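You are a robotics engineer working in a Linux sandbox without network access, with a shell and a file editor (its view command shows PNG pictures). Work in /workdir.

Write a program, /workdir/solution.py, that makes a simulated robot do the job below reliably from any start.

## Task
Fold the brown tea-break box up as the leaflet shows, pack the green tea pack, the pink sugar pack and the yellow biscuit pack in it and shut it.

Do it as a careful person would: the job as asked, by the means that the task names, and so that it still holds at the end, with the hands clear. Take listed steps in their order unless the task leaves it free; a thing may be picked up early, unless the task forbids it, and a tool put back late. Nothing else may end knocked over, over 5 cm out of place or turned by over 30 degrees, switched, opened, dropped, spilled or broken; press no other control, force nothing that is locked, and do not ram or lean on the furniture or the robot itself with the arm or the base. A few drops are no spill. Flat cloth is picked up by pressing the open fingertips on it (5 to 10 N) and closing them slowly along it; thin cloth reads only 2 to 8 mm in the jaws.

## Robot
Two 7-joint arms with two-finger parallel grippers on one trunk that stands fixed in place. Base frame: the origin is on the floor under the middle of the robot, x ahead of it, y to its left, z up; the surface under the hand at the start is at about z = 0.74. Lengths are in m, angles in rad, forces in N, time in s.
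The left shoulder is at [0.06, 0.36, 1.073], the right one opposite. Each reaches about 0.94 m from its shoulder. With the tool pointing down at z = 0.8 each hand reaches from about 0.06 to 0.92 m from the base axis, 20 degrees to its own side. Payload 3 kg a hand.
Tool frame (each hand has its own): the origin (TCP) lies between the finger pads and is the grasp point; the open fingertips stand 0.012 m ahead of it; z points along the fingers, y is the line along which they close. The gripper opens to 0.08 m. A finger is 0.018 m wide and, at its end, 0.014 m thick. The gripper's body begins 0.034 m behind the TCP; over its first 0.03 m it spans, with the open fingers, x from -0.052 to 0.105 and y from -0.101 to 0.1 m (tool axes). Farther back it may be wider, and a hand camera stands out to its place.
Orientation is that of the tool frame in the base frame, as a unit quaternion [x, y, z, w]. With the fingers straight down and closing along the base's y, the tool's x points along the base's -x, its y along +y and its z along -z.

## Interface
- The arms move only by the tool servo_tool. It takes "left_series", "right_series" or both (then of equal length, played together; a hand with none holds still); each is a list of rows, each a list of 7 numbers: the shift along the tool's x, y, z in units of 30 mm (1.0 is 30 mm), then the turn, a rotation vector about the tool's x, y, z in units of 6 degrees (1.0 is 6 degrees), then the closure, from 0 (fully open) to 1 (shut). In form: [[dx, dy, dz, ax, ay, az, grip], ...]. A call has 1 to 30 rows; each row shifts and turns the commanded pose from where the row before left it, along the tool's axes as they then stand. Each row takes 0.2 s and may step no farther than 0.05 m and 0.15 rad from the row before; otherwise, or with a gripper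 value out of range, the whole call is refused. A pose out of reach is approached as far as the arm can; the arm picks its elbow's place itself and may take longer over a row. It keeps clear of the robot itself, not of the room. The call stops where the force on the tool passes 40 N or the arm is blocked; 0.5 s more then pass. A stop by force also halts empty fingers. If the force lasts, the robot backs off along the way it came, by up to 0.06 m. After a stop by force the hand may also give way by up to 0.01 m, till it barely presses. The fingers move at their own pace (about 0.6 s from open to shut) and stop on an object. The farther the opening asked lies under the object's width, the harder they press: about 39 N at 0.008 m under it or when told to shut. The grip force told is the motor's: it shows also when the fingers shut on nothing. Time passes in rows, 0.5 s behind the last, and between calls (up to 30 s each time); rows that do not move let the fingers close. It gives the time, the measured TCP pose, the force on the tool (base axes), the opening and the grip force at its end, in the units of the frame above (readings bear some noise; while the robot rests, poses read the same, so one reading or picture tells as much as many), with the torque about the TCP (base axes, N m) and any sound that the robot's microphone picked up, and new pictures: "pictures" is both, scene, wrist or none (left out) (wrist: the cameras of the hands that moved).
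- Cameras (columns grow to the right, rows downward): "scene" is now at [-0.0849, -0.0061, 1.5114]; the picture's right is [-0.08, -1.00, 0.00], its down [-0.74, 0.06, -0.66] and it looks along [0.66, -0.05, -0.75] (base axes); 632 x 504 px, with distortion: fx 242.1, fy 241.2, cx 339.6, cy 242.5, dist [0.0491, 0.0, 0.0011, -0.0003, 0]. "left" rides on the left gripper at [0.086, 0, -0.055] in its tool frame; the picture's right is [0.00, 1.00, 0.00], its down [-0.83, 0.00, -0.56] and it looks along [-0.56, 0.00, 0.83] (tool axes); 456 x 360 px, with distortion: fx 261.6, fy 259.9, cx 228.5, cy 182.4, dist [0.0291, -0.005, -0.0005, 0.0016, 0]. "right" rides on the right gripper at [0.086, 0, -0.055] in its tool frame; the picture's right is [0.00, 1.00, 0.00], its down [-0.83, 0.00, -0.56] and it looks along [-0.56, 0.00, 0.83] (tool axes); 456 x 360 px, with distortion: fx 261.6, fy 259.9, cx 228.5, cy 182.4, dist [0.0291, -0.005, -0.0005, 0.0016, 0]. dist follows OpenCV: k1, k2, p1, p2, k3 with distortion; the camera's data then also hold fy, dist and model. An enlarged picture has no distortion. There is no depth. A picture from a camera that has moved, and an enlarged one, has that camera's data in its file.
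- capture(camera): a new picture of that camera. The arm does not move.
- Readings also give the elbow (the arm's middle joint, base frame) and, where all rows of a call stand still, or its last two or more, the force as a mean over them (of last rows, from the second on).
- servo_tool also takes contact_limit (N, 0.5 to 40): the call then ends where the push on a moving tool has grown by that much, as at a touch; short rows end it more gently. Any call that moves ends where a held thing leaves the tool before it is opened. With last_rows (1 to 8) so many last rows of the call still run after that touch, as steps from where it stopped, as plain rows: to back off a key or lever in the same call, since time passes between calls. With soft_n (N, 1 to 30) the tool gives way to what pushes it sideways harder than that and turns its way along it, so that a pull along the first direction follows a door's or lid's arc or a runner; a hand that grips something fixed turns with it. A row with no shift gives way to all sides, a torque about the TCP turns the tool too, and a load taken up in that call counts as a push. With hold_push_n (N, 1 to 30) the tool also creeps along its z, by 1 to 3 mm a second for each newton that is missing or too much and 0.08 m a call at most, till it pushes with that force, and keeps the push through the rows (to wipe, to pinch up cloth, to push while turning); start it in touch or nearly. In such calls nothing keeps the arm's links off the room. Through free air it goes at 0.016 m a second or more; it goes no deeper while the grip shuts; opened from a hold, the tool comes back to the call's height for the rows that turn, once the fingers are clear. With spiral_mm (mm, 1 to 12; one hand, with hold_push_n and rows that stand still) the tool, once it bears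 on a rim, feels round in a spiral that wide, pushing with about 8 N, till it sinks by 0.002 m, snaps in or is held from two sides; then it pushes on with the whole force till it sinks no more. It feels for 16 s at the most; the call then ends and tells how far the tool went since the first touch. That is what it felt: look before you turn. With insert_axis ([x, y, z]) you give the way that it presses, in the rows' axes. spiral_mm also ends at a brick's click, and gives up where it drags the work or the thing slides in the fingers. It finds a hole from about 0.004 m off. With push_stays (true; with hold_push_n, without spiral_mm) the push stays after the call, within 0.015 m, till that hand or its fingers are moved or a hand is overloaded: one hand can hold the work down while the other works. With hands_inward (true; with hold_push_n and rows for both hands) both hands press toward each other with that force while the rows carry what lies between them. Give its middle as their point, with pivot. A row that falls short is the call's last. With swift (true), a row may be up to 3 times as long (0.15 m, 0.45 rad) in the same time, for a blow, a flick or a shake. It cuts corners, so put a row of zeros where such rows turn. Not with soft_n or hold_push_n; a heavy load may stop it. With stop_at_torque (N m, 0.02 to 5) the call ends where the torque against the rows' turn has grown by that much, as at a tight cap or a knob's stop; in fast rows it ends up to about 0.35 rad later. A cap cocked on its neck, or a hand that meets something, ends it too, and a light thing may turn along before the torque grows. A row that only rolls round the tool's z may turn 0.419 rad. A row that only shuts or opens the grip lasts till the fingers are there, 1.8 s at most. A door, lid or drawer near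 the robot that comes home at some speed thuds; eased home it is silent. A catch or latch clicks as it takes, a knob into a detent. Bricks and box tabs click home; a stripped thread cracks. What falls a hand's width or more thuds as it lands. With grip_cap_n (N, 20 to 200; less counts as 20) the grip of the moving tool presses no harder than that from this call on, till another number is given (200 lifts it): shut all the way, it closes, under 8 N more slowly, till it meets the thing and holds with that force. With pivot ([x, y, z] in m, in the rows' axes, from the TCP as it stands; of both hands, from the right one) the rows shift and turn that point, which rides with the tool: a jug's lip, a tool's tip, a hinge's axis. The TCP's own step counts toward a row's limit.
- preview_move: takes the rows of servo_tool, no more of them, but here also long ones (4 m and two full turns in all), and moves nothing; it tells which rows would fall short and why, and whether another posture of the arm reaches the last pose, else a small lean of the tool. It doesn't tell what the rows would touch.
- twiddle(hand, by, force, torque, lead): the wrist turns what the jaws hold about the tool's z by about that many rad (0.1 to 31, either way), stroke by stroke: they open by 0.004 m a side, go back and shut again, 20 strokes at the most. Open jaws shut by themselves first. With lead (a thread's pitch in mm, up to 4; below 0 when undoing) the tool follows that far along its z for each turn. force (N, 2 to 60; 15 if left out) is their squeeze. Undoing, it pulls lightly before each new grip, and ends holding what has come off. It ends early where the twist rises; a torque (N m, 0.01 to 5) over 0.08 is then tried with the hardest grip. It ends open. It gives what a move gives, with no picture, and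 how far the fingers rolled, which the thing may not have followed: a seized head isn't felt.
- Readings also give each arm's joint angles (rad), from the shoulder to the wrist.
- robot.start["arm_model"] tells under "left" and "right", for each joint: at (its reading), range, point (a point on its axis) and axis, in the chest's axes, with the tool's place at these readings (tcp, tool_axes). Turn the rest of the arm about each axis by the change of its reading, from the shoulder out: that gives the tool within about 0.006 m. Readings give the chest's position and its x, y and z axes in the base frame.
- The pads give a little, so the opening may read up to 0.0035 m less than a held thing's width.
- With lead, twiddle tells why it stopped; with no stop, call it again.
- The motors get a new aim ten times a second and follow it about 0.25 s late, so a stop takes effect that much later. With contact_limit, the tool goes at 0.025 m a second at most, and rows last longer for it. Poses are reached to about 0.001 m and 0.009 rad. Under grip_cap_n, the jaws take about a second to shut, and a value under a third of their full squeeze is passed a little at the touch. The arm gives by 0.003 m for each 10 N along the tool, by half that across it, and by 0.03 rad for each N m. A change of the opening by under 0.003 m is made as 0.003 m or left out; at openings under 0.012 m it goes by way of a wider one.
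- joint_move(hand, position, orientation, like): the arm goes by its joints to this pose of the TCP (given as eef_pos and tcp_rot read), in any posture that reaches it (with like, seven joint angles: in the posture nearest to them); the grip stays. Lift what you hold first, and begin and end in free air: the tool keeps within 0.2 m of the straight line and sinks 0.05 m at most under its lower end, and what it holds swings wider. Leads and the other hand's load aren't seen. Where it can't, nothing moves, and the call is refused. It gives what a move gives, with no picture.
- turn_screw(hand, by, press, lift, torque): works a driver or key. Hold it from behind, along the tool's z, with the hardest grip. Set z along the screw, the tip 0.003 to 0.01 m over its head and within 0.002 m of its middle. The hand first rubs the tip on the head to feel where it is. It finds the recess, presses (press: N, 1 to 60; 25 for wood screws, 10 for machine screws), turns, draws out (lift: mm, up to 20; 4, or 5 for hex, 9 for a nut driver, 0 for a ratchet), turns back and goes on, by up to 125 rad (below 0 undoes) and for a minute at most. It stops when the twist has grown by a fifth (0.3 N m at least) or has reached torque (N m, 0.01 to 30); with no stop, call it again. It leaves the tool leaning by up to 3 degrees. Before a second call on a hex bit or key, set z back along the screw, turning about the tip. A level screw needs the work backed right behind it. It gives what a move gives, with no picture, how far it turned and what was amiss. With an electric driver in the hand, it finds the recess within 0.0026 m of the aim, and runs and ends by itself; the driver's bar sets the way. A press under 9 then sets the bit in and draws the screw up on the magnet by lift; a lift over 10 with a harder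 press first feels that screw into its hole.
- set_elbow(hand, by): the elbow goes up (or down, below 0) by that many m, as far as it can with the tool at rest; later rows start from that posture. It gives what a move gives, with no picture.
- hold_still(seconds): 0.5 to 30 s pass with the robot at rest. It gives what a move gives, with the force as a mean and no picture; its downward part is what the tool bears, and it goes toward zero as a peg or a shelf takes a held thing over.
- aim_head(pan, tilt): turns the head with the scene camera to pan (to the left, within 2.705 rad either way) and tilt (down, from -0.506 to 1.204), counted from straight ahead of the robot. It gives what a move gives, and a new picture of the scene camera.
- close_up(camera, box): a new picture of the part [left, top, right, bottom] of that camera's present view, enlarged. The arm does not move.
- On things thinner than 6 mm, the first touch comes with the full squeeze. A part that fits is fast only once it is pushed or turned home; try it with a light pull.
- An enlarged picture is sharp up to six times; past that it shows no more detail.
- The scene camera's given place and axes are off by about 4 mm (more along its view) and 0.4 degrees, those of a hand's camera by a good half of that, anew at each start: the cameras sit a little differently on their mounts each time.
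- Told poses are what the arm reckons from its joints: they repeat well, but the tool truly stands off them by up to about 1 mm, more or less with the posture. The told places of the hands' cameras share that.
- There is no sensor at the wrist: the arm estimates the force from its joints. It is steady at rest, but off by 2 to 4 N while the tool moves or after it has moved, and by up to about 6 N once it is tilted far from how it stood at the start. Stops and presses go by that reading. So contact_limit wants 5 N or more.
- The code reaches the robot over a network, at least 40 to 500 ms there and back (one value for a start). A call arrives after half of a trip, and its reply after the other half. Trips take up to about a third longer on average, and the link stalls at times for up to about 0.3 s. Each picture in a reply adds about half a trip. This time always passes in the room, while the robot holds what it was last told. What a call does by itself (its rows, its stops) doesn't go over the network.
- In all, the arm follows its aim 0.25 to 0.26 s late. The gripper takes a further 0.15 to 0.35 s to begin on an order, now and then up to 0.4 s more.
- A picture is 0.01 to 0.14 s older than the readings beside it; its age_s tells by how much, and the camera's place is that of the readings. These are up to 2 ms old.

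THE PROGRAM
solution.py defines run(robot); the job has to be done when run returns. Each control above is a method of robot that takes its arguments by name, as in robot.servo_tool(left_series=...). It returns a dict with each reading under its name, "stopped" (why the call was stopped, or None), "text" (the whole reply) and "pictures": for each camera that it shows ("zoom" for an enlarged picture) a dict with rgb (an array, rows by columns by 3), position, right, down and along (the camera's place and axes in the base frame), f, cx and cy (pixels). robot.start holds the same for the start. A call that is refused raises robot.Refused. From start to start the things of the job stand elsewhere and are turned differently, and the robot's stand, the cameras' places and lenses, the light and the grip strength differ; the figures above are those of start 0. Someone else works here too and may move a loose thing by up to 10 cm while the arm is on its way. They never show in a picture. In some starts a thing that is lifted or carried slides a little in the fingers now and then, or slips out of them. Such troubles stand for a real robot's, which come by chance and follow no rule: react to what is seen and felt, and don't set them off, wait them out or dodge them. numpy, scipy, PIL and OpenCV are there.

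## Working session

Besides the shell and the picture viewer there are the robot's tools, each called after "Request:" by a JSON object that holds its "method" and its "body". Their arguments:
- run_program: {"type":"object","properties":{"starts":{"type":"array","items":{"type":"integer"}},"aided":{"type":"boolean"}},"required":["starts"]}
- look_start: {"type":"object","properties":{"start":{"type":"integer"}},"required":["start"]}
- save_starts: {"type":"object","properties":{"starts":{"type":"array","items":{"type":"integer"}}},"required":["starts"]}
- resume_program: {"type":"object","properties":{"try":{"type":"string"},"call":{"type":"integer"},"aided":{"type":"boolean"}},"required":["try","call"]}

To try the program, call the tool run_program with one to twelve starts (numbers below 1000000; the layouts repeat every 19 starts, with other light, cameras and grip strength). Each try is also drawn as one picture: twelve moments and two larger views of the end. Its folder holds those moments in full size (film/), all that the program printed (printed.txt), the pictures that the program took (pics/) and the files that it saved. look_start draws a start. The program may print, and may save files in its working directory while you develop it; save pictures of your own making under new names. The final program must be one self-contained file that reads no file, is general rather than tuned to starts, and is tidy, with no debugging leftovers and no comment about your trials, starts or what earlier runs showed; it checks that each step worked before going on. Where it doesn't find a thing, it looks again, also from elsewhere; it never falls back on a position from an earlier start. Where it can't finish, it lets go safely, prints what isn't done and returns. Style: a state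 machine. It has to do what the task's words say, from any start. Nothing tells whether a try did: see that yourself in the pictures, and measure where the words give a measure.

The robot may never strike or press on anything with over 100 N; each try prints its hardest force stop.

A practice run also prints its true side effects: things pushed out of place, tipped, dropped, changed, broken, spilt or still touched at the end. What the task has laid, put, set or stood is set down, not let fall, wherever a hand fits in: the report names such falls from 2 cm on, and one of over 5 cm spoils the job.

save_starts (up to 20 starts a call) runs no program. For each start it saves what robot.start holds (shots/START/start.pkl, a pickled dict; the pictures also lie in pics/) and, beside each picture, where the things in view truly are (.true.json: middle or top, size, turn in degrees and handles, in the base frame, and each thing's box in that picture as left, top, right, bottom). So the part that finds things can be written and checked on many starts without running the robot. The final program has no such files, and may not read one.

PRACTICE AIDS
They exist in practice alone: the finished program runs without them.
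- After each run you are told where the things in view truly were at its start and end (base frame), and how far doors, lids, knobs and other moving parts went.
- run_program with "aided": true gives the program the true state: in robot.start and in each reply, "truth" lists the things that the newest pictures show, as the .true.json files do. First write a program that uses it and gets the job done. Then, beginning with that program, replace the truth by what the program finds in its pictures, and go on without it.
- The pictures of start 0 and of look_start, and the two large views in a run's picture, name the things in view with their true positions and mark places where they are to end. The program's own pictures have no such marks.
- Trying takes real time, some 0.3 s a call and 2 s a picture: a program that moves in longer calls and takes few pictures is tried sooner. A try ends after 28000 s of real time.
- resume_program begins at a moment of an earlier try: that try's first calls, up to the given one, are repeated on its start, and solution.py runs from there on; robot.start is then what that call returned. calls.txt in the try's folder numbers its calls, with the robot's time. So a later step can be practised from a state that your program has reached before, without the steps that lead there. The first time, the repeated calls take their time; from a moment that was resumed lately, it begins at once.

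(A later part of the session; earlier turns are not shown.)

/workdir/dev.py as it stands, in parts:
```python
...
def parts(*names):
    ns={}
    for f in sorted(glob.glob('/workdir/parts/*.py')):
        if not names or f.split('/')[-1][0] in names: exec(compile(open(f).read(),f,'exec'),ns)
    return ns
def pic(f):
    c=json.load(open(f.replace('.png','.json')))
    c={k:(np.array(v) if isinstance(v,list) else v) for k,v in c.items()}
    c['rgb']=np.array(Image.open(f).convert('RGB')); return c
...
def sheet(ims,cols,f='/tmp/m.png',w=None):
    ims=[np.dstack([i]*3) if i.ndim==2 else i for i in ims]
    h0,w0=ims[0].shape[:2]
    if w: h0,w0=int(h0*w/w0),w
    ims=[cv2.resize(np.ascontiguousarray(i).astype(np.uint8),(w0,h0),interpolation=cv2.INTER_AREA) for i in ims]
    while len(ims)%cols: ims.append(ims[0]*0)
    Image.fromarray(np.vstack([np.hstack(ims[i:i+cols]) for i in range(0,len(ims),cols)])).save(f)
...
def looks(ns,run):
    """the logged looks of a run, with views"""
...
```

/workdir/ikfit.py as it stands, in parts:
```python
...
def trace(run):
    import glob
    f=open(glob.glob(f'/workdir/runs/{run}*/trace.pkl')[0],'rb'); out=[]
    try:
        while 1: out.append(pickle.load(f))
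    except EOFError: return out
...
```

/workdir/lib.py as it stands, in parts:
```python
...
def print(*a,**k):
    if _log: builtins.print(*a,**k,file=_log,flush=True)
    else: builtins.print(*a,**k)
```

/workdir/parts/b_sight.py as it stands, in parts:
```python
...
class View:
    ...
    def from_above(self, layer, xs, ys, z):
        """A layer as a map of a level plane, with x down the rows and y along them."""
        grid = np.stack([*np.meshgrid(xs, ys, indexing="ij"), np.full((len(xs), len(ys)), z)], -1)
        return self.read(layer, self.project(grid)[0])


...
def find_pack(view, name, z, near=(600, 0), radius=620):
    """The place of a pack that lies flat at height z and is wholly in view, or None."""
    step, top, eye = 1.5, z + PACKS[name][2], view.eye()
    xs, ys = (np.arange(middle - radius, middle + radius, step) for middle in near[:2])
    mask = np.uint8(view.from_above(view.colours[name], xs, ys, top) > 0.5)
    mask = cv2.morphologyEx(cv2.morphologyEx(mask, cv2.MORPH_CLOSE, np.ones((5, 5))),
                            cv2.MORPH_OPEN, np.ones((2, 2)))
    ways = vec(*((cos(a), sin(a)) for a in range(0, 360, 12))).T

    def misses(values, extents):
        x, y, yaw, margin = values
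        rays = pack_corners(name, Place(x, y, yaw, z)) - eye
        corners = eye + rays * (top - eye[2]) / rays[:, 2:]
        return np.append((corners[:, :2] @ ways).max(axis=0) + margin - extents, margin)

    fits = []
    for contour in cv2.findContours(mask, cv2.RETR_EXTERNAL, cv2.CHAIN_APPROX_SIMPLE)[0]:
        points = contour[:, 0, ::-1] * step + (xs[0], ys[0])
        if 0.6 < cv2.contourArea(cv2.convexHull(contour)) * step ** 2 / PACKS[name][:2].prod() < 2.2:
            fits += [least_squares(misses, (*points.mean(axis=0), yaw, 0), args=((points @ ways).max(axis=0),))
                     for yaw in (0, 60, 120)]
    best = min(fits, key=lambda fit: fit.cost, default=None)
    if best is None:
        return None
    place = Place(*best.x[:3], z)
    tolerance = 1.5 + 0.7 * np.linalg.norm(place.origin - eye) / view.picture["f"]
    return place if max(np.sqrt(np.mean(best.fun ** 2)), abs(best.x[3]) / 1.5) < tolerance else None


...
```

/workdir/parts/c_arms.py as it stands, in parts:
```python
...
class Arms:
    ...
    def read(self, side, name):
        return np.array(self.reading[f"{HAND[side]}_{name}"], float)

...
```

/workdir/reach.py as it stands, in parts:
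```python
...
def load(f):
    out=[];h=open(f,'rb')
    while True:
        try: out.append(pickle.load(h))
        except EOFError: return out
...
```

```bash
cd /workdir; cat dev.py | head -60; sed -n 1,75p parts/b_sight.py
```

```text
"""helpers for offline work"""
import sys, json, glob, pickle, numpy as np, cv2
from PIL import Image
np.set_printoptions(precision=1, suppress=True, linewidth=200)
def parts(*names):
    ns={}
    for f in sorted(glob.glob('/workdir/parts/*.py')):
        if not names or f.split('/')[-1][0] in names: exec(compile(open(f).read(),f,'exec'),ns)
    return ns
def pic(f):
    c=json.load(open(f.replace('.png','.json')))
    c={k:(np.array(v) if isinstance(v,list) else v) for k,v in c.items()}
    c['rgb']=np.array(Image.open(f).convert('RGB')); return c
def shot(i): return pickle.load(open(f'/workdir/shots/{i}/start.pkl','rb'))
def shot_truth(i):
    T=json.load(open(f'/workdir/shots/{i}/pics/000_scene.true.json'))['things']; return T
def true_pose(T):
    b=[t for t in T if t['name'].endswith('tea-break box')]
    if not b: return None
    b=b[0]; yaw=b['yaw']
    return b['centre'][0]*1000,b['centre'][1]*1000,yaw
def sheet(ims,cols,f='/tmp/m.png',w=None):
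    ims=[np.dstack([i]*3) if i.ndim==2 else i for i in ims]
    h0,w0=ims[0].shape[:2]
    if w: h0,w0=int(h0*w/w0),w
    ims=[cv2.resize(np.ascontiguousarray(i).astype(np.uint8),(w0,h0),interpolation=cv2.INTER_AREA) for i in ims]
    while len(ims)%cols: ims.append(ims[0]*0)
    Image.fromarray(np.vstack([np.hstack(ims[i:i+cols]) for i in range(0,len(ims),cols)])).save(f)
def overlay(ns,view,shape,reach=2.5,k=2):
    o=ns['Outline'](view,shape); o.match(reach)
    im=cv2.resize(view.picture['rgb'],None,fx=k,fy=k,interpolation=cv2.INTER_CUBIC)
    im=np.clip(im*1.25,0,255).astype(np.uint8)
    for p,s,off,g in zip(o.pixels,o.seen,o.offset,o.grain):
        cv2.circle(im,tuple(np.int32((p*k+(k-1)/2)*8)),8,(0,255,0) if s and abs(off*g)<1.6 else (255,0,0),-1,shift=3)
    return im
PIV={'lid wing':(92,177),'inner wall':(173.1,0),'outer wall':(103.3,0),'wall top':(166.3,0),'back ear':(100,90.5),'front ear':(100,-90.5)}
def fine_pose(T):
    """x,y,yaw of the flat blank from all hinge pivots"""
    x,y,yaw=true_pose(T); A=[(0,0)];Bp=[(x,y)]
    for t in T:
        n=t['name'][20:]
        for k,p in PIV.items():
            if n.endswith(k) and 'pivot' in t and 'ear' not in k and 'wing' not in k: A.append((p[0]*(1 if n[0]=='r' else -1),p[1])); Bp.append(np.array(t['pivot'][:2])*1000)
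    A=np.array(A,float);Bp=np.array(Bp); a=A-A.mean(0); b=Bp-Bp.mean(0)
    th=np.arctan2((a[:,0]*b[:,1]-a[:,1]*b[:,0]).sum(),(a*b).sum()); R=np.array([[np.cos(th),-np.sin(th)],[np.sin(th),np.cos(th)]])
    return (*(Bp.mean(0)-R@A.mean(0)),np.degrees(th))
def load_views(ns,d,mounts):
    fs=[f for f in sorted(glob.glob(f'/workdir/runs/{d}/pics/*.png')) if '/000' not in f]
    return [ns['View']({'zoom':'scene'}.get(k:=f.split('_')[-1][:-4],k),pic(f),mounts) for f in fs]

def looks(ns,run):
    """the logged looks of a run, with views"""
    d=sorted(glob.glob(f'/workdir/runs/{run}*'))[0]; out=pickle.load(open(d+'/looks.pkl','rb'))
    fs=[f for f in sorted(glob.glob(d+'/pics/*.png')) if '/000' not in f]
    calls=[int(l.split()[0].strip('.:')) for l in open(d+'/calls.txt') if ('close_up' in l or 'capture' in l)]
    calls=calls[-len(fs):]; by=dict(zip(calls,fs))
    for L in out:
        L['files']=[by[n] for n,c in L['pics']]
        L['views']=lambda L=L:[ns['View'](c,pic(f),{k:v.copy() for k,v in L['mounts'].items()},b) for (n,c),f,b in zip(L['pics'],L['files'],L['balls'])]
    return out


# ------------------------------------------------------------------------------------ seeing

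class View:
    """A picture, with its camera's told place corrected by the mounting error.

    balls: the middles and radii of spheres that cover the arms.
    """

    def __init__(self, camera, picture, mounts, balls):
        self.camera, self.picture, self.mounts, self.balls = camera, picture, mounts, balls
        self.told_axes = np.column_stack([picture[k] for k in ("right", "down", "along")])
        self.told_eye = vec(*picture["position"]) * 1000
        self.height, self.width = picture["rgb"].shape[:2]
        logs = np.log(cv2.GaussianBlur(picture["rgb"].astype(np.float32), (0, 0), 0.7) + 6)
        red = logs[..., 0] - logs[..., 2]
        tint = logs[..., 1] - logs[..., 2] - 0.55 * red  # near 0 for card and for white in any light
        self.light, self.brown = logs.mean(axis=2), np.minimum(red, 0.9)
        slope = np.hypot(*np.gradient(np.log(cv2.GaussianBlur(picture["rgb"][..., 0].astype(np.float32), (0, 0), 0.7) + 6)))
        self.rough = 1.5 * cv2.GaussianBlur(slope, (0, 0), 1.5)
        self.colours = {"pink": (tint < -0.15) & (red < 0.9), "yellow": (tint > 0.16) & (red > 0.35),
                        "green": (tint > 0.19) & (red < 0.35)}

    def eye(self):
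        return self.told_eye + self.told_axes @ self.mounts[self.camera][:3]

    def project(self, points):
        """Pixels and depths of points of the room."""
        tilt = Rotation.from_rotvec(self.mounts[self.camera][3:], degrees=True).as_matrix()
        seen = (points - self.eye()) @ (self.told_axes @ tilt)
        depth = np.maximum(seen[..., 2], 1.0)
        x, y = np.clip(seen[..., 0] / depth, -2, 2), np.clip(seen[..., 1] / depth, -2, 2)
        pic = self.picture
        k1, k2, p1, p2, k3 = pic.get("dist", np.zeros(5))
        r2 = x * x + y * y
        scale = 1 + r2 * (k1 + r2 * (k2 + r2 * k3))
        x, y = (x * scale + 2 * p1 * x * y + p2 * (r2 + 2 * x * x),
                y * scale + 2 * p2 * x * y + p1 * (r2 + 2 * y * y))
        return np.stack([pic["cx"] + pic["f"] * x, pic["cy"] + pic.get("fy", pic["f"]) * y], -1), depth

    def shows(self, pixels, border=3):
        """Whether pixels lie in the picture and, for a hand's camera, short of the fingers."""
        limit = vec(self.width, self.height * (1 if self.camera == "scene" else 0.69))
        return ((pixels >= border) & (pixels < limit - 1 - border)).all(-1)

    def hides(self, points):
        """Whether an arm is in the line of sight to each of the points."""
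        rays, middles = points - self.eye(), self.balls[:, :3] - self.eye()
        shares = np.clip(rays @ middles.T / (rays * rays).sum(axis=1, keepdims=True), 0, 1)
        return (np.linalg.norm(shares[..., None] * rays[:, None] - middles, axis=2) < self.balls[:, 3]).any(axis=1)

    def read(self, layer, pixels):
        """A layer's values at a table of pixels; nan outside the picture."""
        pixels = pixels.astype(np.float32)
        return cv2.remap(layer.astype(np.float32), pixels[..., 0], pixels[..., 1],
                         cv2.INTER_LINEAR, borderValue=np.nan)

    def from_above(self, layer, xs, ys, z):
        """A layer as a map of a level plane, with x down the rows and y along them."""
        grid = np.stack([*np.meshgrid(xs, ys, indexing="ij"), np.full((len(xs), len(ys)), z)], -1)
        return self.read(layer, self.project(grid)[0])


class Outline:
    """The edges that the box, in a given shape, shows in a view.

    Outer edges stand out against the room; the others are cut edges in front of more card.
    """

    def __init__(self, view, shape):
        self.view = view
        frames, covered = panel_frames(shape), np.zeros((view.height, view.width), np.uint8)
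        found = []
        for index, (name, (points, normals, cut)) in enumerate(RIMS.items()):
```

```bash
cd /workdir; sed -n 1,175p parts/c_arms.py; grep -n "^PACKS" -A2 parts/a_base.py
```

```text
# ------------------------------------------------------------------------------------ moving

DOWN = tool_axes(-EZ, -EX)
ROW_TIME, MOST_ROWS = 0.2, 30
SHOULDER = {side: vec(60, -side * 360) for side in HAND}


def swing_and_roll(side, rot):
    """Tool axes as a lean from upright (a rotation vector) and the camera's turn outward."""
    axis = np.cross(-EZ, rot[:, 2])
    swing = axis / (np.linalg.norm(axis) + 1e-12) * heading(-rot[2, 2], np.linalg.norm(axis))
    camera = Rotation.from_rotvec(-swing, degrees=True).apply(rot[:, 0])
    return np.append(swing, wrap(heading(-camera[0], -side * camera[1]), middle=60))


def upright(side, pose):
    return pose._replace(rot=turn(EZ, side * swing_and_roll(side, pose.rot)[3]) @ DOWN, rows=1)


def between(side, start, goal, share):
    """A pose part of the way to a goal; the wrist rolls the way that stays within its range."""
    a, b = swing_and_roll(side, start.rot), swing_and_roll(side, goal.rot)
    *swing, roll = a + (b - a) * share
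    rot = Rotation.from_rotvec(swing, degrees=True).as_matrix() @ turn(EZ, side * roll) @ DOWN
    return Pose(start.pos + (goal.pos - start.pos) * share, rot, goal.gap)


def fill_in(side, start, waypoints, speed, spin):
    """One pose for each row of a move along the waypoints."""
    poses = []
    for goal in waypoints:
        rots = [between(side, start, goal, share).rot for share in np.linspace(0, 1, 5)]
        angle = 4 * np.degrees(max(np.linalg.norm(turn_between(a, b)) for a, b in zip(rots, rots[1:])))
        seconds = max(np.linalg.norm(goal.pos - start.pos) / speed, angle / spin)
        count = max(goal.rows, int(np.ceil(seconds / ROW_TIME - 1e-6)))
        poses += [between(side, start, goal, (i + 1) / count) for i in range(count)]
        start = goal
    return poses


def rows_along(start, poses):
    rows = []
    for pose in poses:
        shift = start.rot.T @ (pose.pos - start.pos) / 30
        rotation = np.degrees(turn_between(start.rot, pose.rot)) / 6
        rows.append([*map(float, shift), *map(float, rotation), float(np.clip(1 - pose.gap / 80, 0, 1))])
        start = pose
    return rows


class Stopped(Trouble):
    """A move ended early."""


class Arms:
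    """Both arms, with the poses they were last told to hold."""

    def __init__(self, robot):
        self.robot, self.reading, self.sounds = robot, robot.start, []
        self.aim = {side: self.pose(side) for side in HAND}

    def call(self, control, **arguments):
        reply = getattr(self.robot, control)(**arguments)
        if "left_eef_pos" in reply:
            self.reading = reply
        if reply.get("heard"):
            self.sounds.append(str(reply["heard"]))
        return reply

    def heard(self, sound):
        return any(sound in heard for heard in self.sounds)

    def read(self, side, name):
        return np.array(self.reading[f"{HAND[side]}_{name}"], float)

    def gap(self, side):
        return float(self.read(side, "finger_gap")) * 1000

    def force(self, side):
        return self.read(side, "wrist_force")

    def pose(self, side):
        rot = Rotation.from_quat(self.read(side, "tcp_rot")).as_matrix()
        return Pose(self.read(side, "eef_pos") * 1000, rot, self.gap(side))

    def lag(self, side):
        """How far the hand is from its aim: a distance and an angle."""
        pose, aim = self.pose(side), self.aim[side]
        return (np.linalg.norm(pose.pos - aim.pos),
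                np.degrees(np.linalg.norm(turn_between(pose.rot, aim.rot))))

    def balls(self, side):
        """Spheres (middle and radius) that cover an arm."""
        pose, roll = self.pose(side), self.read(side, "joint angles")[6]
        wrist, cuff, palm, left, right, camera = pose.pos + vec(
            (88 * np.cos(roll), -side * 88 * np.sin(roll), -207), (0, 0, -207), (0, 0, -100),
            (0, -75, -65), (0, 75, -65), (90, 0, -62)) @ pose.rot.T
        elbow = self.read(side, "elbow") * 1000
        chains = [(vec(*SHOULDER[side], 1073), elbow, 90), (elbow, wrist, 90), (wrist, cuff, 65), (cuff, palm, 55),
                  (left, right, 40), (palm, camera, 25)]
        chains += [(pose.pos + pose.rot[:, 1] * finger * (pose.gap / 2 + 7), end, 18)
                   for finger, end in ((-1, left), (1, right))]
        return np.vstack([np.linspace((*a, radius), (*b, radius), 5) for a, b, radius in chains])

    def in_posture(self, side, joints):
        return np.abs(self.read(side, "joint angles") - joints).max() < 0.1

    def take_posture(self, side, pose, joints):
        """Go by the joints, through free air, to a pose, in the posture nearest to the given one."""
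        stopped = self.call("joint_move", hand=HAND[side], position=list(pose.pos / 1000), like=list(joints),
                            orientation=list(Rotation.from_matrix(pose.rot).as_quat()))["stopped"]
        self.aim[side] = pose._replace(gap=self.aim[side].gap)
        if stopped:
            self.take_pose_as_aim(side)
            raise Stopped(stopped)

    def take_pose_as_aim(self, side):
        self.aim[side] = self.pose(side)._replace(gap=self.aim[side].gap)

    def wait(self, seconds):
        self.call("hold_still", seconds=seconds)

    def queues(self, paths, speed, spin):
        queues = {side: fill_in(side, self.aim[side], path, speed, spin) for side, path in paths.items()}
        length = max(map(len, queues.values()), default=0)
        return {side: queue + queue[-1:] * (length - len(queue)) for side, queue in queues.items()}

    def series(self, queues):
        return {f"{HAND[side]}_series": rows_along(self.aim[side], queue) for side, queue in queues.items()}

    def move(self, paths, speed=220, spin=40, loose=False, **options):
        """Lead one hand or both along their waypoints (mm/s, degrees/s).

        loose: what lies between the fingers is meant to slide out of them.
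        """
        queues = self.queues(paths, speed, spin)
        while left := max(map(len, queues.values()), default=0):
            count = -(-left // -(-left // MOST_ROWS))
            batch = {side: queue[:count] for side, queue in queues.items()}
            stopped = self.call("servo_tool", **self.series(batch), **options)["stopped"]
            self.aim.update({side: poses[-1] for side, poses in batch.items()})
            distance, angle = np.max([self.lag(side) for side in batch], axis=0)
            if stopped or distance > 14 or angle > 7:
                for side, poses in batch.items():
                    self.take_pose_as_aim(side)
                    count = 1 + np.argmin([np.linalg.norm(pose.pos - self.aim[side].pos) for pose in poses])
                if not (loose and "left the tool" in (stopped or "")):
                    raise Stopped(stopped or f"an arm fell short by {distance:.0f} mm, {angle:.0f} degrees")
            queues = {side: queue[count:] for side, queue in queues.items()}

    def go(self, side, *waypoints, **options):
        self.move({side: waypoints}, **options)

    def arrive(self, paths, **options):
        """A move that ends in free air, made good where an arm did not follow exactly."""
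        self.move(paths, **options)
        for side, path in paths.items():
            if np.any(self.lag(side) > vec(2.0, 1.2)):
                self.wait(0.5)
            if np.any(self.lag(side) > vec(2.0, 1.2)):
                self.take_pose_as_aim(side)
                self.go(side, path[-1], speed=50)

    def feel(self, side, pose, force):
        """Go slowly toward a pose; tell whether something was touched on the way."""
        try:
            self.go(side, pose, speed=25, contact_limit=force)
        except Stopped:
            return True
        return False

    def can_follow(self, stages):
        """Whether the arms reach a list of {side: pose} in turn and keep clear of each other."""
126:PACKS = {"pink": vec(105, 45, 17), "yellow": vec(90, 50, 18), "green": vec(100, 56, 18)}
127-
128-
```

```bash
cd /workdir; cat > t.py <<'E'
from dev import *
ns=parts('a','b')
M={'scene':np.array([2.2,.5,-1,.2,.3,.1]),'left':np.array([1.1,1.4,1.9,-.1,.2,-.2]),'right':np.zeros(6)}
v=ns['View']('left',pic('runs/094_start41/pics/056_left.png'),M,np.zeros((0,4)))
print(ns['find_pack'](v,'green',740,np.array([380,190,740.]),200))
im=v.picture['rgb'].copy(); m=v.colours['green']; im2=im.copy(); im2[m]=(255,0,255)
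xs,ys=np.arange(180,580,1.5),np.arange(-10,390,1.5)
a=v.from_above(m,xs,ys,758)
sheet([im,im2,np.nan_to_num(a)*255],3)
E
python3 t.py
```

```text
None
```

View /tmp/m.png

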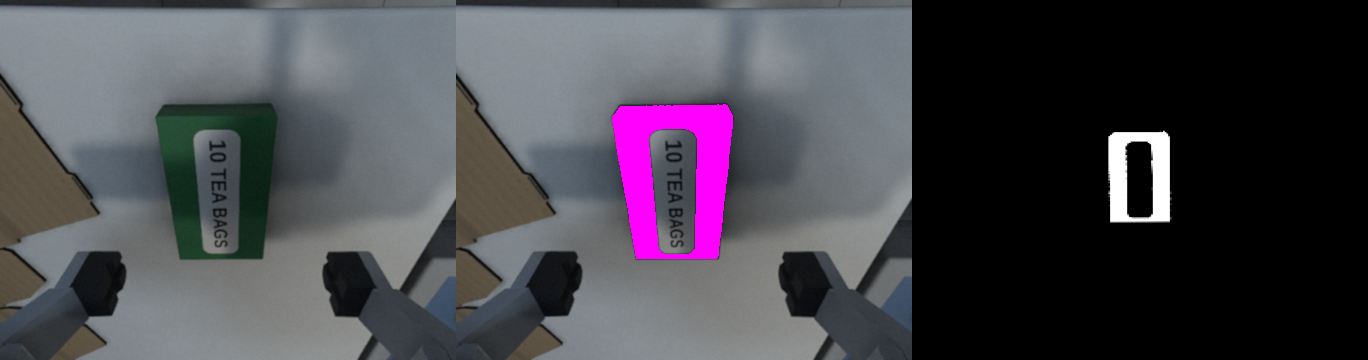

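```bash
cd /workdir; cat > t.py <<'E'
from dev import *
import re
src=''.join(open(f).read() for f in sorted(glob.glob('parts/[ab]*.py')))
src=src.replace("    return place if max(np.sqrt","    LAST[:]=[best.x,np.sqrt(np.mean(best.fun**2)),tolerance]\n    return place if max(np.sqrt")
ns={'LAST':[]}; exec(src,ns)
M={'scene':np.array([2.2,.5,-1,.2,.3,.1]),'left':np.array([1.1,1.4,1.9,-.1,.2,-.2]),'right':np.zeros(6)}
v=ns['View']('left',pic('runs/094_start41/pics/056_left.png'),M,np.zeros((0,4)))
print(ns['find_pack'](v,'green',740,np.array([380,190,740.]),200),ns['LAST'])
# all hand pictures at picks
import os
rows=[]
for d in sorted(glob.glob('runs/09[04]_*')):
    try: L=pickle.load(open(d+'/looks.pkl','rb'))[0]; M=L['mounts']
    except Exception: continue
    out=[]
    for f in sorted(glob.glob(d+'/pics/*_left.png')+glob.glob(d+'/pics/*_right.png')):
        p=pic(f); cam=f.split('_')[-1][:-4]
        if abs(p['position'][2]-0.872)>0.003 or abs(p['along'][2]+0.83)>0.02: continue
        v=ns['View'](cam,p,M,np.zeros((0,4))); c=v.told_eye+v.told_axes[:,2]*150
        for n in ('pink','yellow','green'):
            ns['LAST'][:]=[]; r=ns['find_pack'](v,n,740,c,200)
            if ns['LAST'] and np.linalg.norm(ns['LAST'][0][:2]-c[:2])<25: out.append(f"{n[0]} m{ns['LAST'][0][3]:.1f} r{ns['LAST'][1]:.1f}"+('' if r else ' NONE'))
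    print(d[5:],*out,sep=' | ')
E
python3 t.py
```

```text
None [array([380.4, 190.7,   0.4,  -3.2]), np.float64(0.8291671810586204), np.float64(1.9226296809739978)]
090_start19 | y m-2.0 r0.7 | p m-1.4 r0.6 | y m-2.1 r0.7 | g m-2.3 r0.8
090_start20 | p m-1.3 r0.6 | y m-2.0 r0.6 | p m-1.2 r0.5 | y m-1.6 r0.6 | g m-1.7 r0.7
090_start22 | g m-3.1 r1.0 NONE | p m-1.3 r0.7 | y m-1.8 r0.7 | y m-2.1 r0.9 | g m-2.6 r0.7
090_start25 | p m-1.0 r0.6 | y m-1.9 r0.7 | g m-1.9 r0.6 | g m-1.8 r0.6
090_start26 | p m-1.4 r0.5 | g m-1.7 r0.7 | p m-1.3 r0.4 | y m-1.7 r0.6 | g m-1.9 r0.6
090_start27 | g m-2.8 r0.9 | p m-1.3 r0.6 | y m-2.0 r0.8 | g m-2.4 r0.9
090_start28 | g m-2.0 r0.9 | p m-1.9 r0.7 | y m-2.2 r0.9 | g m-2.2 r0.9
090_start30 | g m-2.4 r0.8 | p m-1.1 r0.5 | y m-2.0 r0.6 | g m-2.2 r0.8
090_start31 | p m-1.3 r0.6 | y m-1.9 r0.7 | g m-1.5 r0.5
090_start33 | p m-1.4 r0.7 | p m-1.4 r0.6
090_start34 | p m-1.9 r0.8 | y m-2.0 r0.7 | p m-1.6 r0.7 | y m-2.1 r0.6 | g m-1.8 r0.7
090_start37 | p m-1.7 r0.6 | y m-2.2 r0.8 | g m-2.1 r0.7
094_start39 | p m-1.4 r0.6 | y m-1.3 r0.5 | p m-1.2 r0.5 | y m-1.7 r0.5 | g m-1.2 r0.5
094_start40 | y m-2.0 r0.8 | p m-1.3 r0.6 | y m-2.1 r0.9 | g m-2.0 r0.6
094_start42 | g m-1.8 r0.6 | p m-0.9 r0.5 | y m-1.7 r0.7 | g m-2.0 r0.6
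094_start43 | p m-1.4 r0.7 | p m-1.6 r0.6 | y m-1.9 r0.7 | g m-1.6 r0.8
094_start48 | p m-1.3 r0.7 | y m-1.8 r0.6 | y m-2.1 r0.9 | g m-1.4 r0.5
094_start49 | g m-2.8 r0.8 | p m-1.2 r0.7 | y m-1.7 r0.7 | g m-2.8 r0.8 | g m-2.7 r0.8 | g m-2.9 r1.0
094_start50 | p m-1.2 r0.5 | y m-1.9 r0.7 | g m-1.6 r0.5
094_start51 | p m-1.0 r0.5 | y m-2.2 r0.9 | g m-2.6 r0.8
094_start52 | p m-1.5 r0.8 | p m-1.5 r0.6 | y m-2.4 r1.0 | g m-1.6 r0.7
094_start54 | g m-1.8 r0.6 | p m-1.6 r0.7 | y m-2.2 r0.7 | g m-1.7 r0.6
094_start55 | p m-1.3 r0.6 | g m-1.5 r0.5 | p m-1.2 r0.5 | y m-1.8 r0.6 | g m-1.8 r0.6
```

```bash
cd /workdir; head -3 runs/094_start39/calls.txt | cut -c1-200; python3 - <<'E'
import pickle,glob
for s in (39,50,51,55):
    f=open(f'runs/094_start{s}/trace.pkl','rb')
    mv={int(l.split()[0][1:-1]):l for l in open(f'runs/094_start{s}/moves.txt')}
    while 1:
        try: n,name,k,r=pickle.load(f)
        except EOFError: break
        if r.get('stopped') and 'left the tool' not in r['stopped']: print(s,n,k.get('contact_limit'),r['stopped'][:75],mv.get(n,'')[8:110].strip())
E
```

```text
1 0.8 s servo_tool
2 2.9 s joint_move
3 4.5 s joint_move
39 25 6 stopped in row 9 (right hand): the force on the tool changed by as much as  Lclear_table:1453>set_down:1376 r(391.9,62.3,5.3) F(1,0,2) g44.5 j2.5,-0.1,0.2,-1.3 e-0.37
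39 39 6 stopped in row 9 (right hand): the force on the tool changed by as much as  Lclear_table:1453>set_down:1376 r(255.1,177.9,5.8) F(-0,-3,3) g49.0 j2.0,-0.2,0.5,-1.2 e-0.33
39 81 6 stopped in row 2 (right hand): the force on the tool passed its limit at 40 Lfront_wall:1488>seat:1234 r(45.0,-58.0,47.2) F(1,-0,2) g2.5 j2.5,-0.3,0.3,-0.6 e-0.26
39 129 6 stopped in row 3 (left hand): the force on the tool changed by as much as w Lears:1563>hold_box:1259>take_front:1220>seat:1234 l(-66.5,-59.4,33.9) F(-1,-0,2) g2.8 j2.7,0.3,0.0,-
39 131 6 stopped in row 2 (left hand): the force on the tool changed by as much as w Lears:1563>hold_box:1260>drag:1229>seat:1234 l(-65.9,-58.7,33.9) F(-0,-0,1) g2.8 j2.5,0.2,0.2,-1.3 e0
39 165 6 stopped in row 3 (right hand): the force on the tool changed by as much as  Lears:1563>hold_box:1259>take_front:1220>seat:1234 r(66.1,-58.7,35.4) F(-1,-1,0) g2.8 j2.4,0.0,0.2,-1
39 167 6 stopped in row 2 (right hand): the force on the tool changed by as much as  Lears:1563>hold_box:1260>drag:1229>seat:1234 r(65.5,-60.0,35.1) F(-1,1,4) g2.8 j2.5,0.1,0.2,-1.2 e-0.
39 230 6 stopped in row 3 (left hand): the force on the tool changed by as much as w Lside_walls:1603>hold_box:1259>take_front:1220>seat:1234 l(-65.2,-58.8,35.9) F(-2,-0,1) g2.8 j2.3,0.1
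39 232 6 stopped in row 2 (left hand): the force on the tool changed by as much as w Lside_walls:1603>hold_box:1260>drag:1229>seat:1234 l(-67.0,-59.3,36.2) F(1,-0,-1) g2.8 j2.5,0.2,0.2,-
39 260 6 stopped in row 2 (left hand): the force on the tool changed by as much as w Lside_walls:1595>drag:1229>seat:1234 l(-65.8,-59.5,34.9) F(-1,-1,-0) g2.8 j2.4,0.1,0.2,-1.1 e0.28
39 333 6 stopped in row 3 (right hand): the force on the tool changed by as much as  Lwings:1661>hold_box:1259>take_front:1220>seat:1234 r(66.4,-58.6,36.6) F(1,-1,5) g2.8 j2.4,0.4,0.2,-1
39 335 6 stopped in row 2 (right hand): the force on the tool changed by as much as  Lwings:1661>hold_box:1260>drag:1229>seat:1234 r(65.7,-59.9,36.6) F(0,-1,4) g2.8 j2.4,0.4,0.2,-1.4 e-0
39 368 6 stopped in row 3 (left hand): the force on the tool changed by as much as w Lwings:1661>hold_box:1259>take_front:1220>seat:1234 l(-29.7,-57.9,36.9) F(-1,-0,1) g2.8 j2.3,-0.1,0.4
39 370 6 stopped in row 3 (left hand): the force on the tool changed by as much as w Lwings:1661>hold_box:1260>drag:1229>seat:1234 l(-28.3,-58.8,36.8) F(-1,-0,1) g2.8 j2.3,-0.1,0.3,-0.8
50 50 6 stopped in row 2 (left hand): the force on the tool passed its limit at 40  Lfront_wall:1488>seat:1234 l(-44.7,-58.4,47.0) F(-2,0,2) g2.6 j2.2,-0.6,0.5,-0.9 e0.24
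50 67 6 stopped in row 3 (right hand): the force on the tool passed its limit at 40 Lplace_blank:1512>take_front:1220>seat:1234 r(44.8,-58.8,35.3) F(-0,1,1) g2.6 j2.8,-0.4,0.1,-0.0 e-0.2
50 69 6 stopped in row 2 (right hand): the force on the tool changed by as much as  Lplace_blank:1513>drag:1229>seat:1234 r(44.6,-58.5,35.3) F(2,-0,-0) g2.6 j2.6,-0.5,0.3,-0.4 e-0.27
50 114 6 stopped in row 4 (left hand): the force on the tool changed by as much as w Lears:1563>hold_box:1259>take_front:1220>seat:1234 l(-65.4,-59.3,31.6) F(-4,-0,5) g2.6 j2.8,0.5,-0.0,
50 116 6 stopped in row 2 (left hand): the force on the tool changed by as much as w Lears:1563>hold_box:1260>drag:1229>seat:1234 l(-66.2,-58.3,31.7) F(-2,0,2) g2.6 j2.6,0.3,0.1,-1.4 e0.
50 150 6 stopped in row 3 (right hand): the force on the tool changed by as much as  Lears:1563>hold_box:1259>take_front:1220>seat:1234 r(66.5,-59.2,35.4) F(1,1,-0) g2.6 j2.4,0.1,0.2,-1.
50 152 6 stopped in row 2 (right hand): the force on the tool changed by as much as  Lears:1563>hold_box:1260>drag:1229>seat:1234 r(65.4,-59.3,35.4) F(2,0,0) g2.6 j2.6,0.1,0.1,-1.2 e-0.3
50 215 6 stopped in row 3 (left hand): the force on the tool changed by as much as w Lside_walls:1603>hold_box:1259>take_front:1220>seat:1234 l(-65.7,-59.1,35.8) F(-0,-0,2) g2.6 j2.4,0.2
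50 217 6 stopped in row 2 (left hand): the force on the tool changed by as much as w Lside_walls:1603>hold_box:1260>drag:1229>seat:1234 l(-66.6,-58.8,35.9) F(-1,-1,2) g2.6 j2.6,0.2,0.1,-
50 248 6 stopped in row 3 (left hand): the force on the tool changed by as much as w Lside_walls:1595>drag:1229>seat:1234 l(-65.6,-58.8,34.7) F(-1,-1,2) g2.6 j2.5,0.2,0.2,-1.1 e0.27
50 331 6 stopped in row 3 (right hand): the force on the tool changed by as much as  Lwings:1661>hold_box:1259>take_front:1220>seat:1234 r(65.6,-58.2,36.2) F(2,-0,0) g2.6 j2.5,0.5,0.2,-1
50 333 6 stopped in row 2 (right hand): the force on the tool changed by as much as  Lwings:1661>hold_box:1260>drag:1229>seat:1234 r(66.2,-59.5,36.2) F(2,-1,-1) g2.6 j2.5,0.5,0.2,-1.4 e-
50 366 6 stopped in row 3 (left hand): the force on the tool changed by as much as w Lwings:1661>hold_box:1259>take_front:1220>seat:1234 l(-29.1,-58.7,36.4) F(0,-1,0) g2.6 j2.4,-0.1,0.3,
50 368 6 stopped in row 3 (left hand): the force on the tool changed by as much as w Lwings:1661>hold_box:1260>drag:1229>seat:1234 l(-29.2,-58.7,36.6) F(1,0,-0) g2.6 j2.4,-0.1,0.3,-0.8 e
51 52 6 stopped in row 2 (right hand): the force on the tool changed by as much as  Lfront_wall:1488>seat:1234 r(44.6,-58.1,47.5) F(-0,-2,3) g2.7 j2.5,-0.2,0.3,-1.2 e-0.27
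51 69 6 stopped in row 3 (right hand): the force on the tool passed its limit at 40 Lplace_blank:1512>take_front:1220>seat:1234 r(44.7,-59.2,36.2) F(0,-1,1) g2.5 j2.6,-0.2,0.3,-1.2 e-0.2
51 71 6 stopped in row 2 (right hand): the force on the tool changed by as much as  Lplace_blank:1513>drag:1229>seat:1234 r(45.3,-58.6,36.1) F(-0,-1,-0) g2.5 j2.5,-0.1,0.3,-0.7 e-0.24
51 117 6 stopped in row 3 (left hand): the force on the tool changed by as much as w Lears:1563>hold_box:1259>take_front:1220>seat:1234 l(-66.2,-59.3,31.5) F(-1,0,1) g2.7 j2.7,0.2,0.0,-1
51 119 6 stopped in row 2 (left hand): the force on the tool changed by as much as w Lears:1563>hold_box:1260>drag:1229>seat:1234 l(-65.7,-58.8,31.6) F(1,1,-0) g2.7 j2.5,0.2,0.2,-1.3 e0.
51 153 6 stopped in row 3 (right hand): the force on the tool changed by as much as  Lears:1563>hold_box:1259>take_front:1220>seat:1234 r(65.9,-59.0,35.2) F(0,-2,0) g2.7 j2.4,0.1,0.2,-1.
51 155 6 stopped in row 2 (right hand): the force on the tool changed by as much as  Lears:1563>hold_box:1260>drag:1229>seat:1234 r(65.5,-58.8,35.3) F(-2,-1,1) g2.7 j2.5,0.1,0.2,-1.2 e-0
51 216 6 stopped in row 3 (left hand): the force on the tool changed by as much as w Lside_walls:1603>hold_box:1259>take_front:1220>seat:1234 l(-65.7,-58.4,36.0) F(1,1,0) g2.9 j2.3,0.1,0
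51 218 6 stopped in row 2 (left hand): the force on the tool changed by as much as w Lside_walls:1603>hold_box:1260>drag:1229>seat:1234 l(-66.0,-58.5,36.2) F(1,-0,-1) g2.9 j2.5,0.2,0.2,-
51 248 6 stopped in row 2 (left hand): the force on the tool changed by as much as w Lside_walls:1595>drag:1229>seat:1234 l(-65.9,-60.0,34.7) F(0,1,1) g2.7 j2.4,0.1,0.2,-1.1 e0.28
51 321 6 stopped in row 3 (right hand): the force on the tool changed by as much as  Lwings:1661>hold_box:1259>take_front:1220>seat:1234 r(65.5,-59.1,36.1) F(0,-1,-0) g2.9 j2.4,0.4,0.2,-
51 323 6 stopped in row 2 (right hand): the force on the tool changed by as much as  Lwings:1661>hold_box:1260>drag:1229>seat:1234 r(66.5,-58.5,35.9) F(-0,-2,1) g2.9 j2.4,0.4,0.2,-1.3 e-
51 356 6 stopped in row 2 (left hand): the force on the tool changed by as much as w Lwings:1661>hold_box:1259>take_front:1220>seat:1234 l(-29.4,-58.4,38.3) F(1,0,-0) g2.5 j2.3,-0.1,0.4,
51 358 6 stopped in row 2 (left hand): the force on the tool changed by as much as w Lwings:1661>hold_box:1260>drag:1229>seat:1234 l(-29.6,-58.8,39.2) F(-0,0,0) g2.5 j2.3,-0.1,0.4,-0.8 e
55 25 6 stopped in row 9 (right hand): the force on the tool changed by as much as  Lclear_table:1453>set_down:1376 r(352.5,111.7,5.9) F(0,-1,2) g44.4 j2.6,-0.0,0.1,0.1 e-0.35
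55 39 6 stopped in row 9 (left hand): the force on the tool changed by as much as w Lclear_table:1453>set_down:1376 l(-317.5,99.8,5.7) F(-0,-1,1) g54.8 j2.5,-0.7,0.2,0.6 e0.43
55 79 6 stopped in row 2 (right hand): the force on the tool changed by as much as  Lfront_wall:1488>seat:1234 r(45.1,-58.7,47.5) F(0,-1,2) g2.8 j2.6,-0.3,0.3,-0.4 e-0.25
55 96 6 stopped in row 3 (left hand): the force on the tool passed its limit at 40  Lplace_blank:1512>take_front:1220>seat:1234 l(-45.8,-58.8,36.4) F(0,2,3) g2.4 j2.7,-0.5,0.2,-0.4 e0.28
55 98 6 stopped in row 2 (left hand): the force on the tool changed by as much as w Lplace_blank:1513>drag:1229>seat:1234 l(-45.4,-58.6,35.9) F(-0,-0,1) g2.4 j2.6,-0.5,0.3,-0.4 e0.27
55 144 6 stopped in row 4 (left hand): the force on the tool changed by as much as w Lears:1563>hold_box:1259>take_front:1220>seat:1234 l(-65.6,-59.1,31.5) F(-3,3,3) g2.8 j2.7,0.4,-0.0,-
55 146 6 stopped in row 2 (left hand): the force on the tool changed by as much as w Lears:1563>hold_box:1260>drag:1229>seat:1234 l(-66.4,-58.9,31.2) F(-2,0,2) g2.8 j2.5,0.3,0.1,-1.3 e0.
55 180 6 stopped in row 3 (right hand): the force on the tool changed by as much as  Lears:1563>hold_box:1259>take_front:1220>seat:1234 r(66.4,-58.8,35.5) F(-0,0,1) g2.8 j2.4,0.1,0.2,-1.
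55 182 6 stopped in row 2 (right hand): the force on the tool changed by as much as  Lears:1563>hold_box:1260>drag:1229>seat:1234 r(65.8,-59.6,35.3) F(3,2,2) g2.8 j2.6,0.1,0.2,-1.2 e-0.3
55 243 6 stopped in row 3 (left hand): the force on the tool changed by as much as w Lside_walls:1603>hold_box:1259>take_front:1220>seat:1234 l(-65.6,-58.3,36.2) F(-2,1,1) g2.8 j2.4,0.2,
55 245 6 stopped in row 3 (left hand): the force on the tool changed by as much as w Lside_walls:1603>hold_box:1260>drag:1229>seat:1234 l(-66.8,-59.3,36.1) F(-0,1,-0) g2.8 j2.6,0.2,0.2,-
55 275 6 stopped in row 3 (left hand): the force on the tool changed by as much as w Lside_walls:1595>drag:1229>seat:1234 l(-65.3,-59.5,35.2) F(-2,-0,1) g2.8 j2.5,0.2,0.2,-1.2 e0.27
55 350 6 stopped in row 3 (right hand): the force on the tool changed by as much as  Lwings:1661>hold_box:1259>take_front:1220>seat:1234 r(66.5,-58.3,36.8) F(2,-0,1) g2.8 j2.4,0.5,0.2,-1
55 352 6 stopped in row 3 (right hand): the force on the tool changed by as much as  Lwings:1661>hold_box:1260>drag:1229>seat:1234 r(64.7,-59.0,36.7) F(2,2,-0) g2.8 j2.5,0.5,0.2,-1.4 e-0
55 385 6 stopped in row 3 (left hand): the force on the tool changed by as much as w Lwings:1661>hold_box:1259>take_front:1220>seat:1234 l(-28.8,-59.2,36.7) F(-1,0,-0) g2.8 j2.4,-0.1,0.3
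55 387 6 stopped in row 2 (left hand): the force on the tool changed by as much as w Lwings:1661>hold_box:1260>drag:1229>seat:1234 l(-29.9,-58.9,36.4) F(0,2,1) g2.8 j2.4,-0.1,0.3,-0.8 e0
```

```bash
cd /workdir; sed -n 100,185p parts/d_poses.py; grep -n "def search_folds" -A22 parts/b_sight.py; sed -n 150,175p parts/a_base.py
```

```text
# For each ear: its angle, the fingertip's distance from the ear's crease and from the wall's crease,
# and the hand's lean and swing.  The ears are bent far past square, since they spring back.
EAR_STROKES = {
    "front ear": [(-34, 46, 90, 10, 0), (-34, 46, 34, 10, 0), (-15, 42, 34, 10, 0), (15, 38, 34, 8, 0),
                  (45, 38, 34, 5, 0), (75, 38, 34, 0, 0), (100, 38, 34, 0, 0), (120, 38, 34, 0, 0),
                  (131, 40, 34, 0, 0)],
    "back ear": [(-10, 84, 56, 33, 36), (-10, 78, 38, 33, 36), (-8, 60, 38, 33, 36), (4, 52, 38, 33, 26),
                 (22, 48, 37, 33, 12), (45, 44, 36, 34, 0), (70, 41, 36, 35, 0), (100, 40, 36, 36, 4),
                 (126, 40, 36, 36, 8), (139, 46, 36, 36, 10)]}


def ear_stroke(box, side, ear, wall):
    end = 1 if ear == "back ear" else -1
    up, inward = vec(0, end * cos(wall), sin(wall)), vec(0, -end * sin(wall), cos(wall))
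    return [inner_finger(box, side, vec(side * (100 + out * cos(angle)), end * 59, CARD / 2)
                         + up * height + inward * out * sin(angle), OPEN, 7, lean, swing)
            for angle, out, height, lean, swing in EAR_STROKES[ear]]


def over_wall(box, side, x, z, gap):
    return box.pose((side * x, -30, z), -EZ, -EY, gap)


def at_wing(box, side, x, y, gap, z=136):
    """The hand from the side, closing along Y; the point is the inner corner of the front pad."""
    return box.pose((side * x, y, z), leaning(side * EX, 52), side * EX, gap, (-9, side * gap / 2, 12))


def on_lid(angle, reach, out=CARD / 2):
    """Y and Z of a point on the outside of the lid, which stands an angle above shut."""
    return vec(59 - reach * cos(angle) + out * sin(angle), 64.5 + reach * sin(angle) + out * cos(angle))


def on_tuck(lid, slant, reach, out=CARD / 2):
    """Y and Z of a point on the outside of the tuck flap, which slants forward from upright."""
    return on_lid(lid, 114.5, 0) + reach * vec(-sin(slant), cos(slant)) + out * vec(cos(slant), sin(slant))


def over_lid(box, side, point, tilt, gap, x, lean=0, spot=(0, 0)):
    """The hand above the lid, closing along Y, with its wrist tilted toward the front.

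    spot: what is put at the point, as the front (-1) or back (1) pad and a place along the tool's z.
    """
    return box.pose((side * x, *point), turn(EX, tilt) @ leaning(side * EX, lean), side * EX, gap,
                    (0, -side * spot[0] * gap / 2, spot[1]))


def astride(box, side, front, back):
    """The two fingertips at two points (Y and Z)."""
    span = back - vec(*front)
    return over_lid(box, side, back, heading(*span), min(OPEN, np.linalg.norm(span)), 35, spot=(1, 12))


def pinching_lid(box, side, lid):
    """One fingertip on the lid and one on the tuck flap, which is bent under it."""
    return astride(box, side, on_tuck(lid, 204 - lid, 42), on_lid(lid, 55))


def gentle_gap(name):
    """The opening that holds a pack with about 20 N; the full squeeze would dent it."""
    return PACKS[name][1] - 5


def pack_grip(side, place, z, gap):
    """The jaws across a pack, with the fingertips z above the table."""
    roll = wrap(side * (place.yaw - 180), middle=30, period=180)
    rot = turn(EZ, side * roll) @ DOWN
    return Pose(place.world((0, 0, z)) + rot @ vec(8, 0, -12), rot, gap)


def drag_places(start, goal, farthest=np.inf, shape=None):
    """Places that lead the box from one to another, turning about the blank's middle.

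    A flat shape is drawn back wherever it would reach past x = farthest.
    """
    swing, middle = wrap(goal.yaw - start.yaw), vec(0, 50, 0)
    a, b = start.world(middle), goal.world(middle)
    places = []
    for share in np.linspace(0, 1, 2 + int(max(abs(swing) / 10, np.linalg.norm(b - a) / 40))):
        yaw = start.yaw + swing * share
        x, y, z = a + (b - a) * share - turn(EZ, yaw) @ middle
        if shape and share:
            outlines = panel_outlines(dict(shape, x=x, y=y, yaw=yaw))
            x -= max(np.concatenate(outlines)[:, 0].max() - farthest, 0)
        places.append(Place(x, y, yaw, z))
196:def search_folds(views, shape, choices):
197-    """The shape with that choice of crease angles which the views bear out best."""
198-    return max(({**shape, **choice} for choice in choices),
199-               key=lambda trial: sum(Outline(view, trial).explained(5) for view in views))
200-
201-
202-def brownest_spot(view, z):
203-    """The middle of the largest brown patch on the table."""
204-    xs, ys = np.arange(200, 950, 10), np.arange(-450, 451, 10)
205-    brown = np.nan_to_num(view.from_above(view.brown * ~view.colours["yellow"], xs, ys, z))
206-    brown = cv2.GaussianBlur(np.clip(brown - np.median(brown), 0, 0.3), (0, 0), 8)
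207-    i, j = np.unravel_index(brown.argmax(), brown.shape)
208-    return xs[i], ys[j]
209-
210-
211-def pack_corners(name, place):
212-    """The eight corners of a pack; its place is under its middle, with X along its length."""
213-    return place.world(vec(*product((-0.5, 0.5), (-0.5, 0.5), (0, 1))) * PACKS[name])
214-
215-
216-def find_pack(view, name, z, near=(600, 0), radius=620):
217-    """The place of a pack that lies flat at height z and is wholly in view, or None."""
218-    step, top, eye = 1.5, z + PACKS[name][2], view.eye()
                      across([(87.5, 236.5), (87.5, 275), (82, 287.5), (70, 294)]))}
    ear = [(100, 61), (151, 61), (154.4, 65), (154.4, 103.5), (131, 117.6), (100, 119.2)]
    flaps = (
        ("outer", "base", 103.3, along([(103.3, 59.8), (166.3, 59.8)])),
        ("top", "outer", 166.3, along([(166.3, 55.8), (173.1, 55.8)])),
        ("inner", "top", 173.1, along([(173.1, 55.8), (233.8, 52.8), (233.8, 42), (236.3, 41),
                                       (236.3, 20), (233.8, 19)])),
        ("back ear", "back", 100, ear),
        ("front ear", "front", 100, [(x, -y) for x, y in ear]),
        ("wing", "lid", 92, [(92, 124.5), (103.5, 127.5), (115.5, 135), (131, 151), (146, 172.7),
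                             (146, 210.5), (92, 229.5)]))
    for side, (name, parent, hinge, outline) in product(HAND, flaps):
        panels[part(side, name)] = Panel(parent if parent in panels else part(side, parent),
                                         (side * hinge, 0), -side * EY,
                                         [(side * x, y) for x, y in outline])
    return panels


PANELS = blank_panels()
FLAT = dict.fromkeys(PANELS, 0.0)


def panel_frames(shape):
    """Where each panel is, for a dict with the box's x, y, z, yaw and its creases' angles."""
    frames, table = {}, (turn(EZ, shape["yaw"]), vec(shape["x"], shape["y"], shape["z"]))
    for name, panel in PANELS.items():
```

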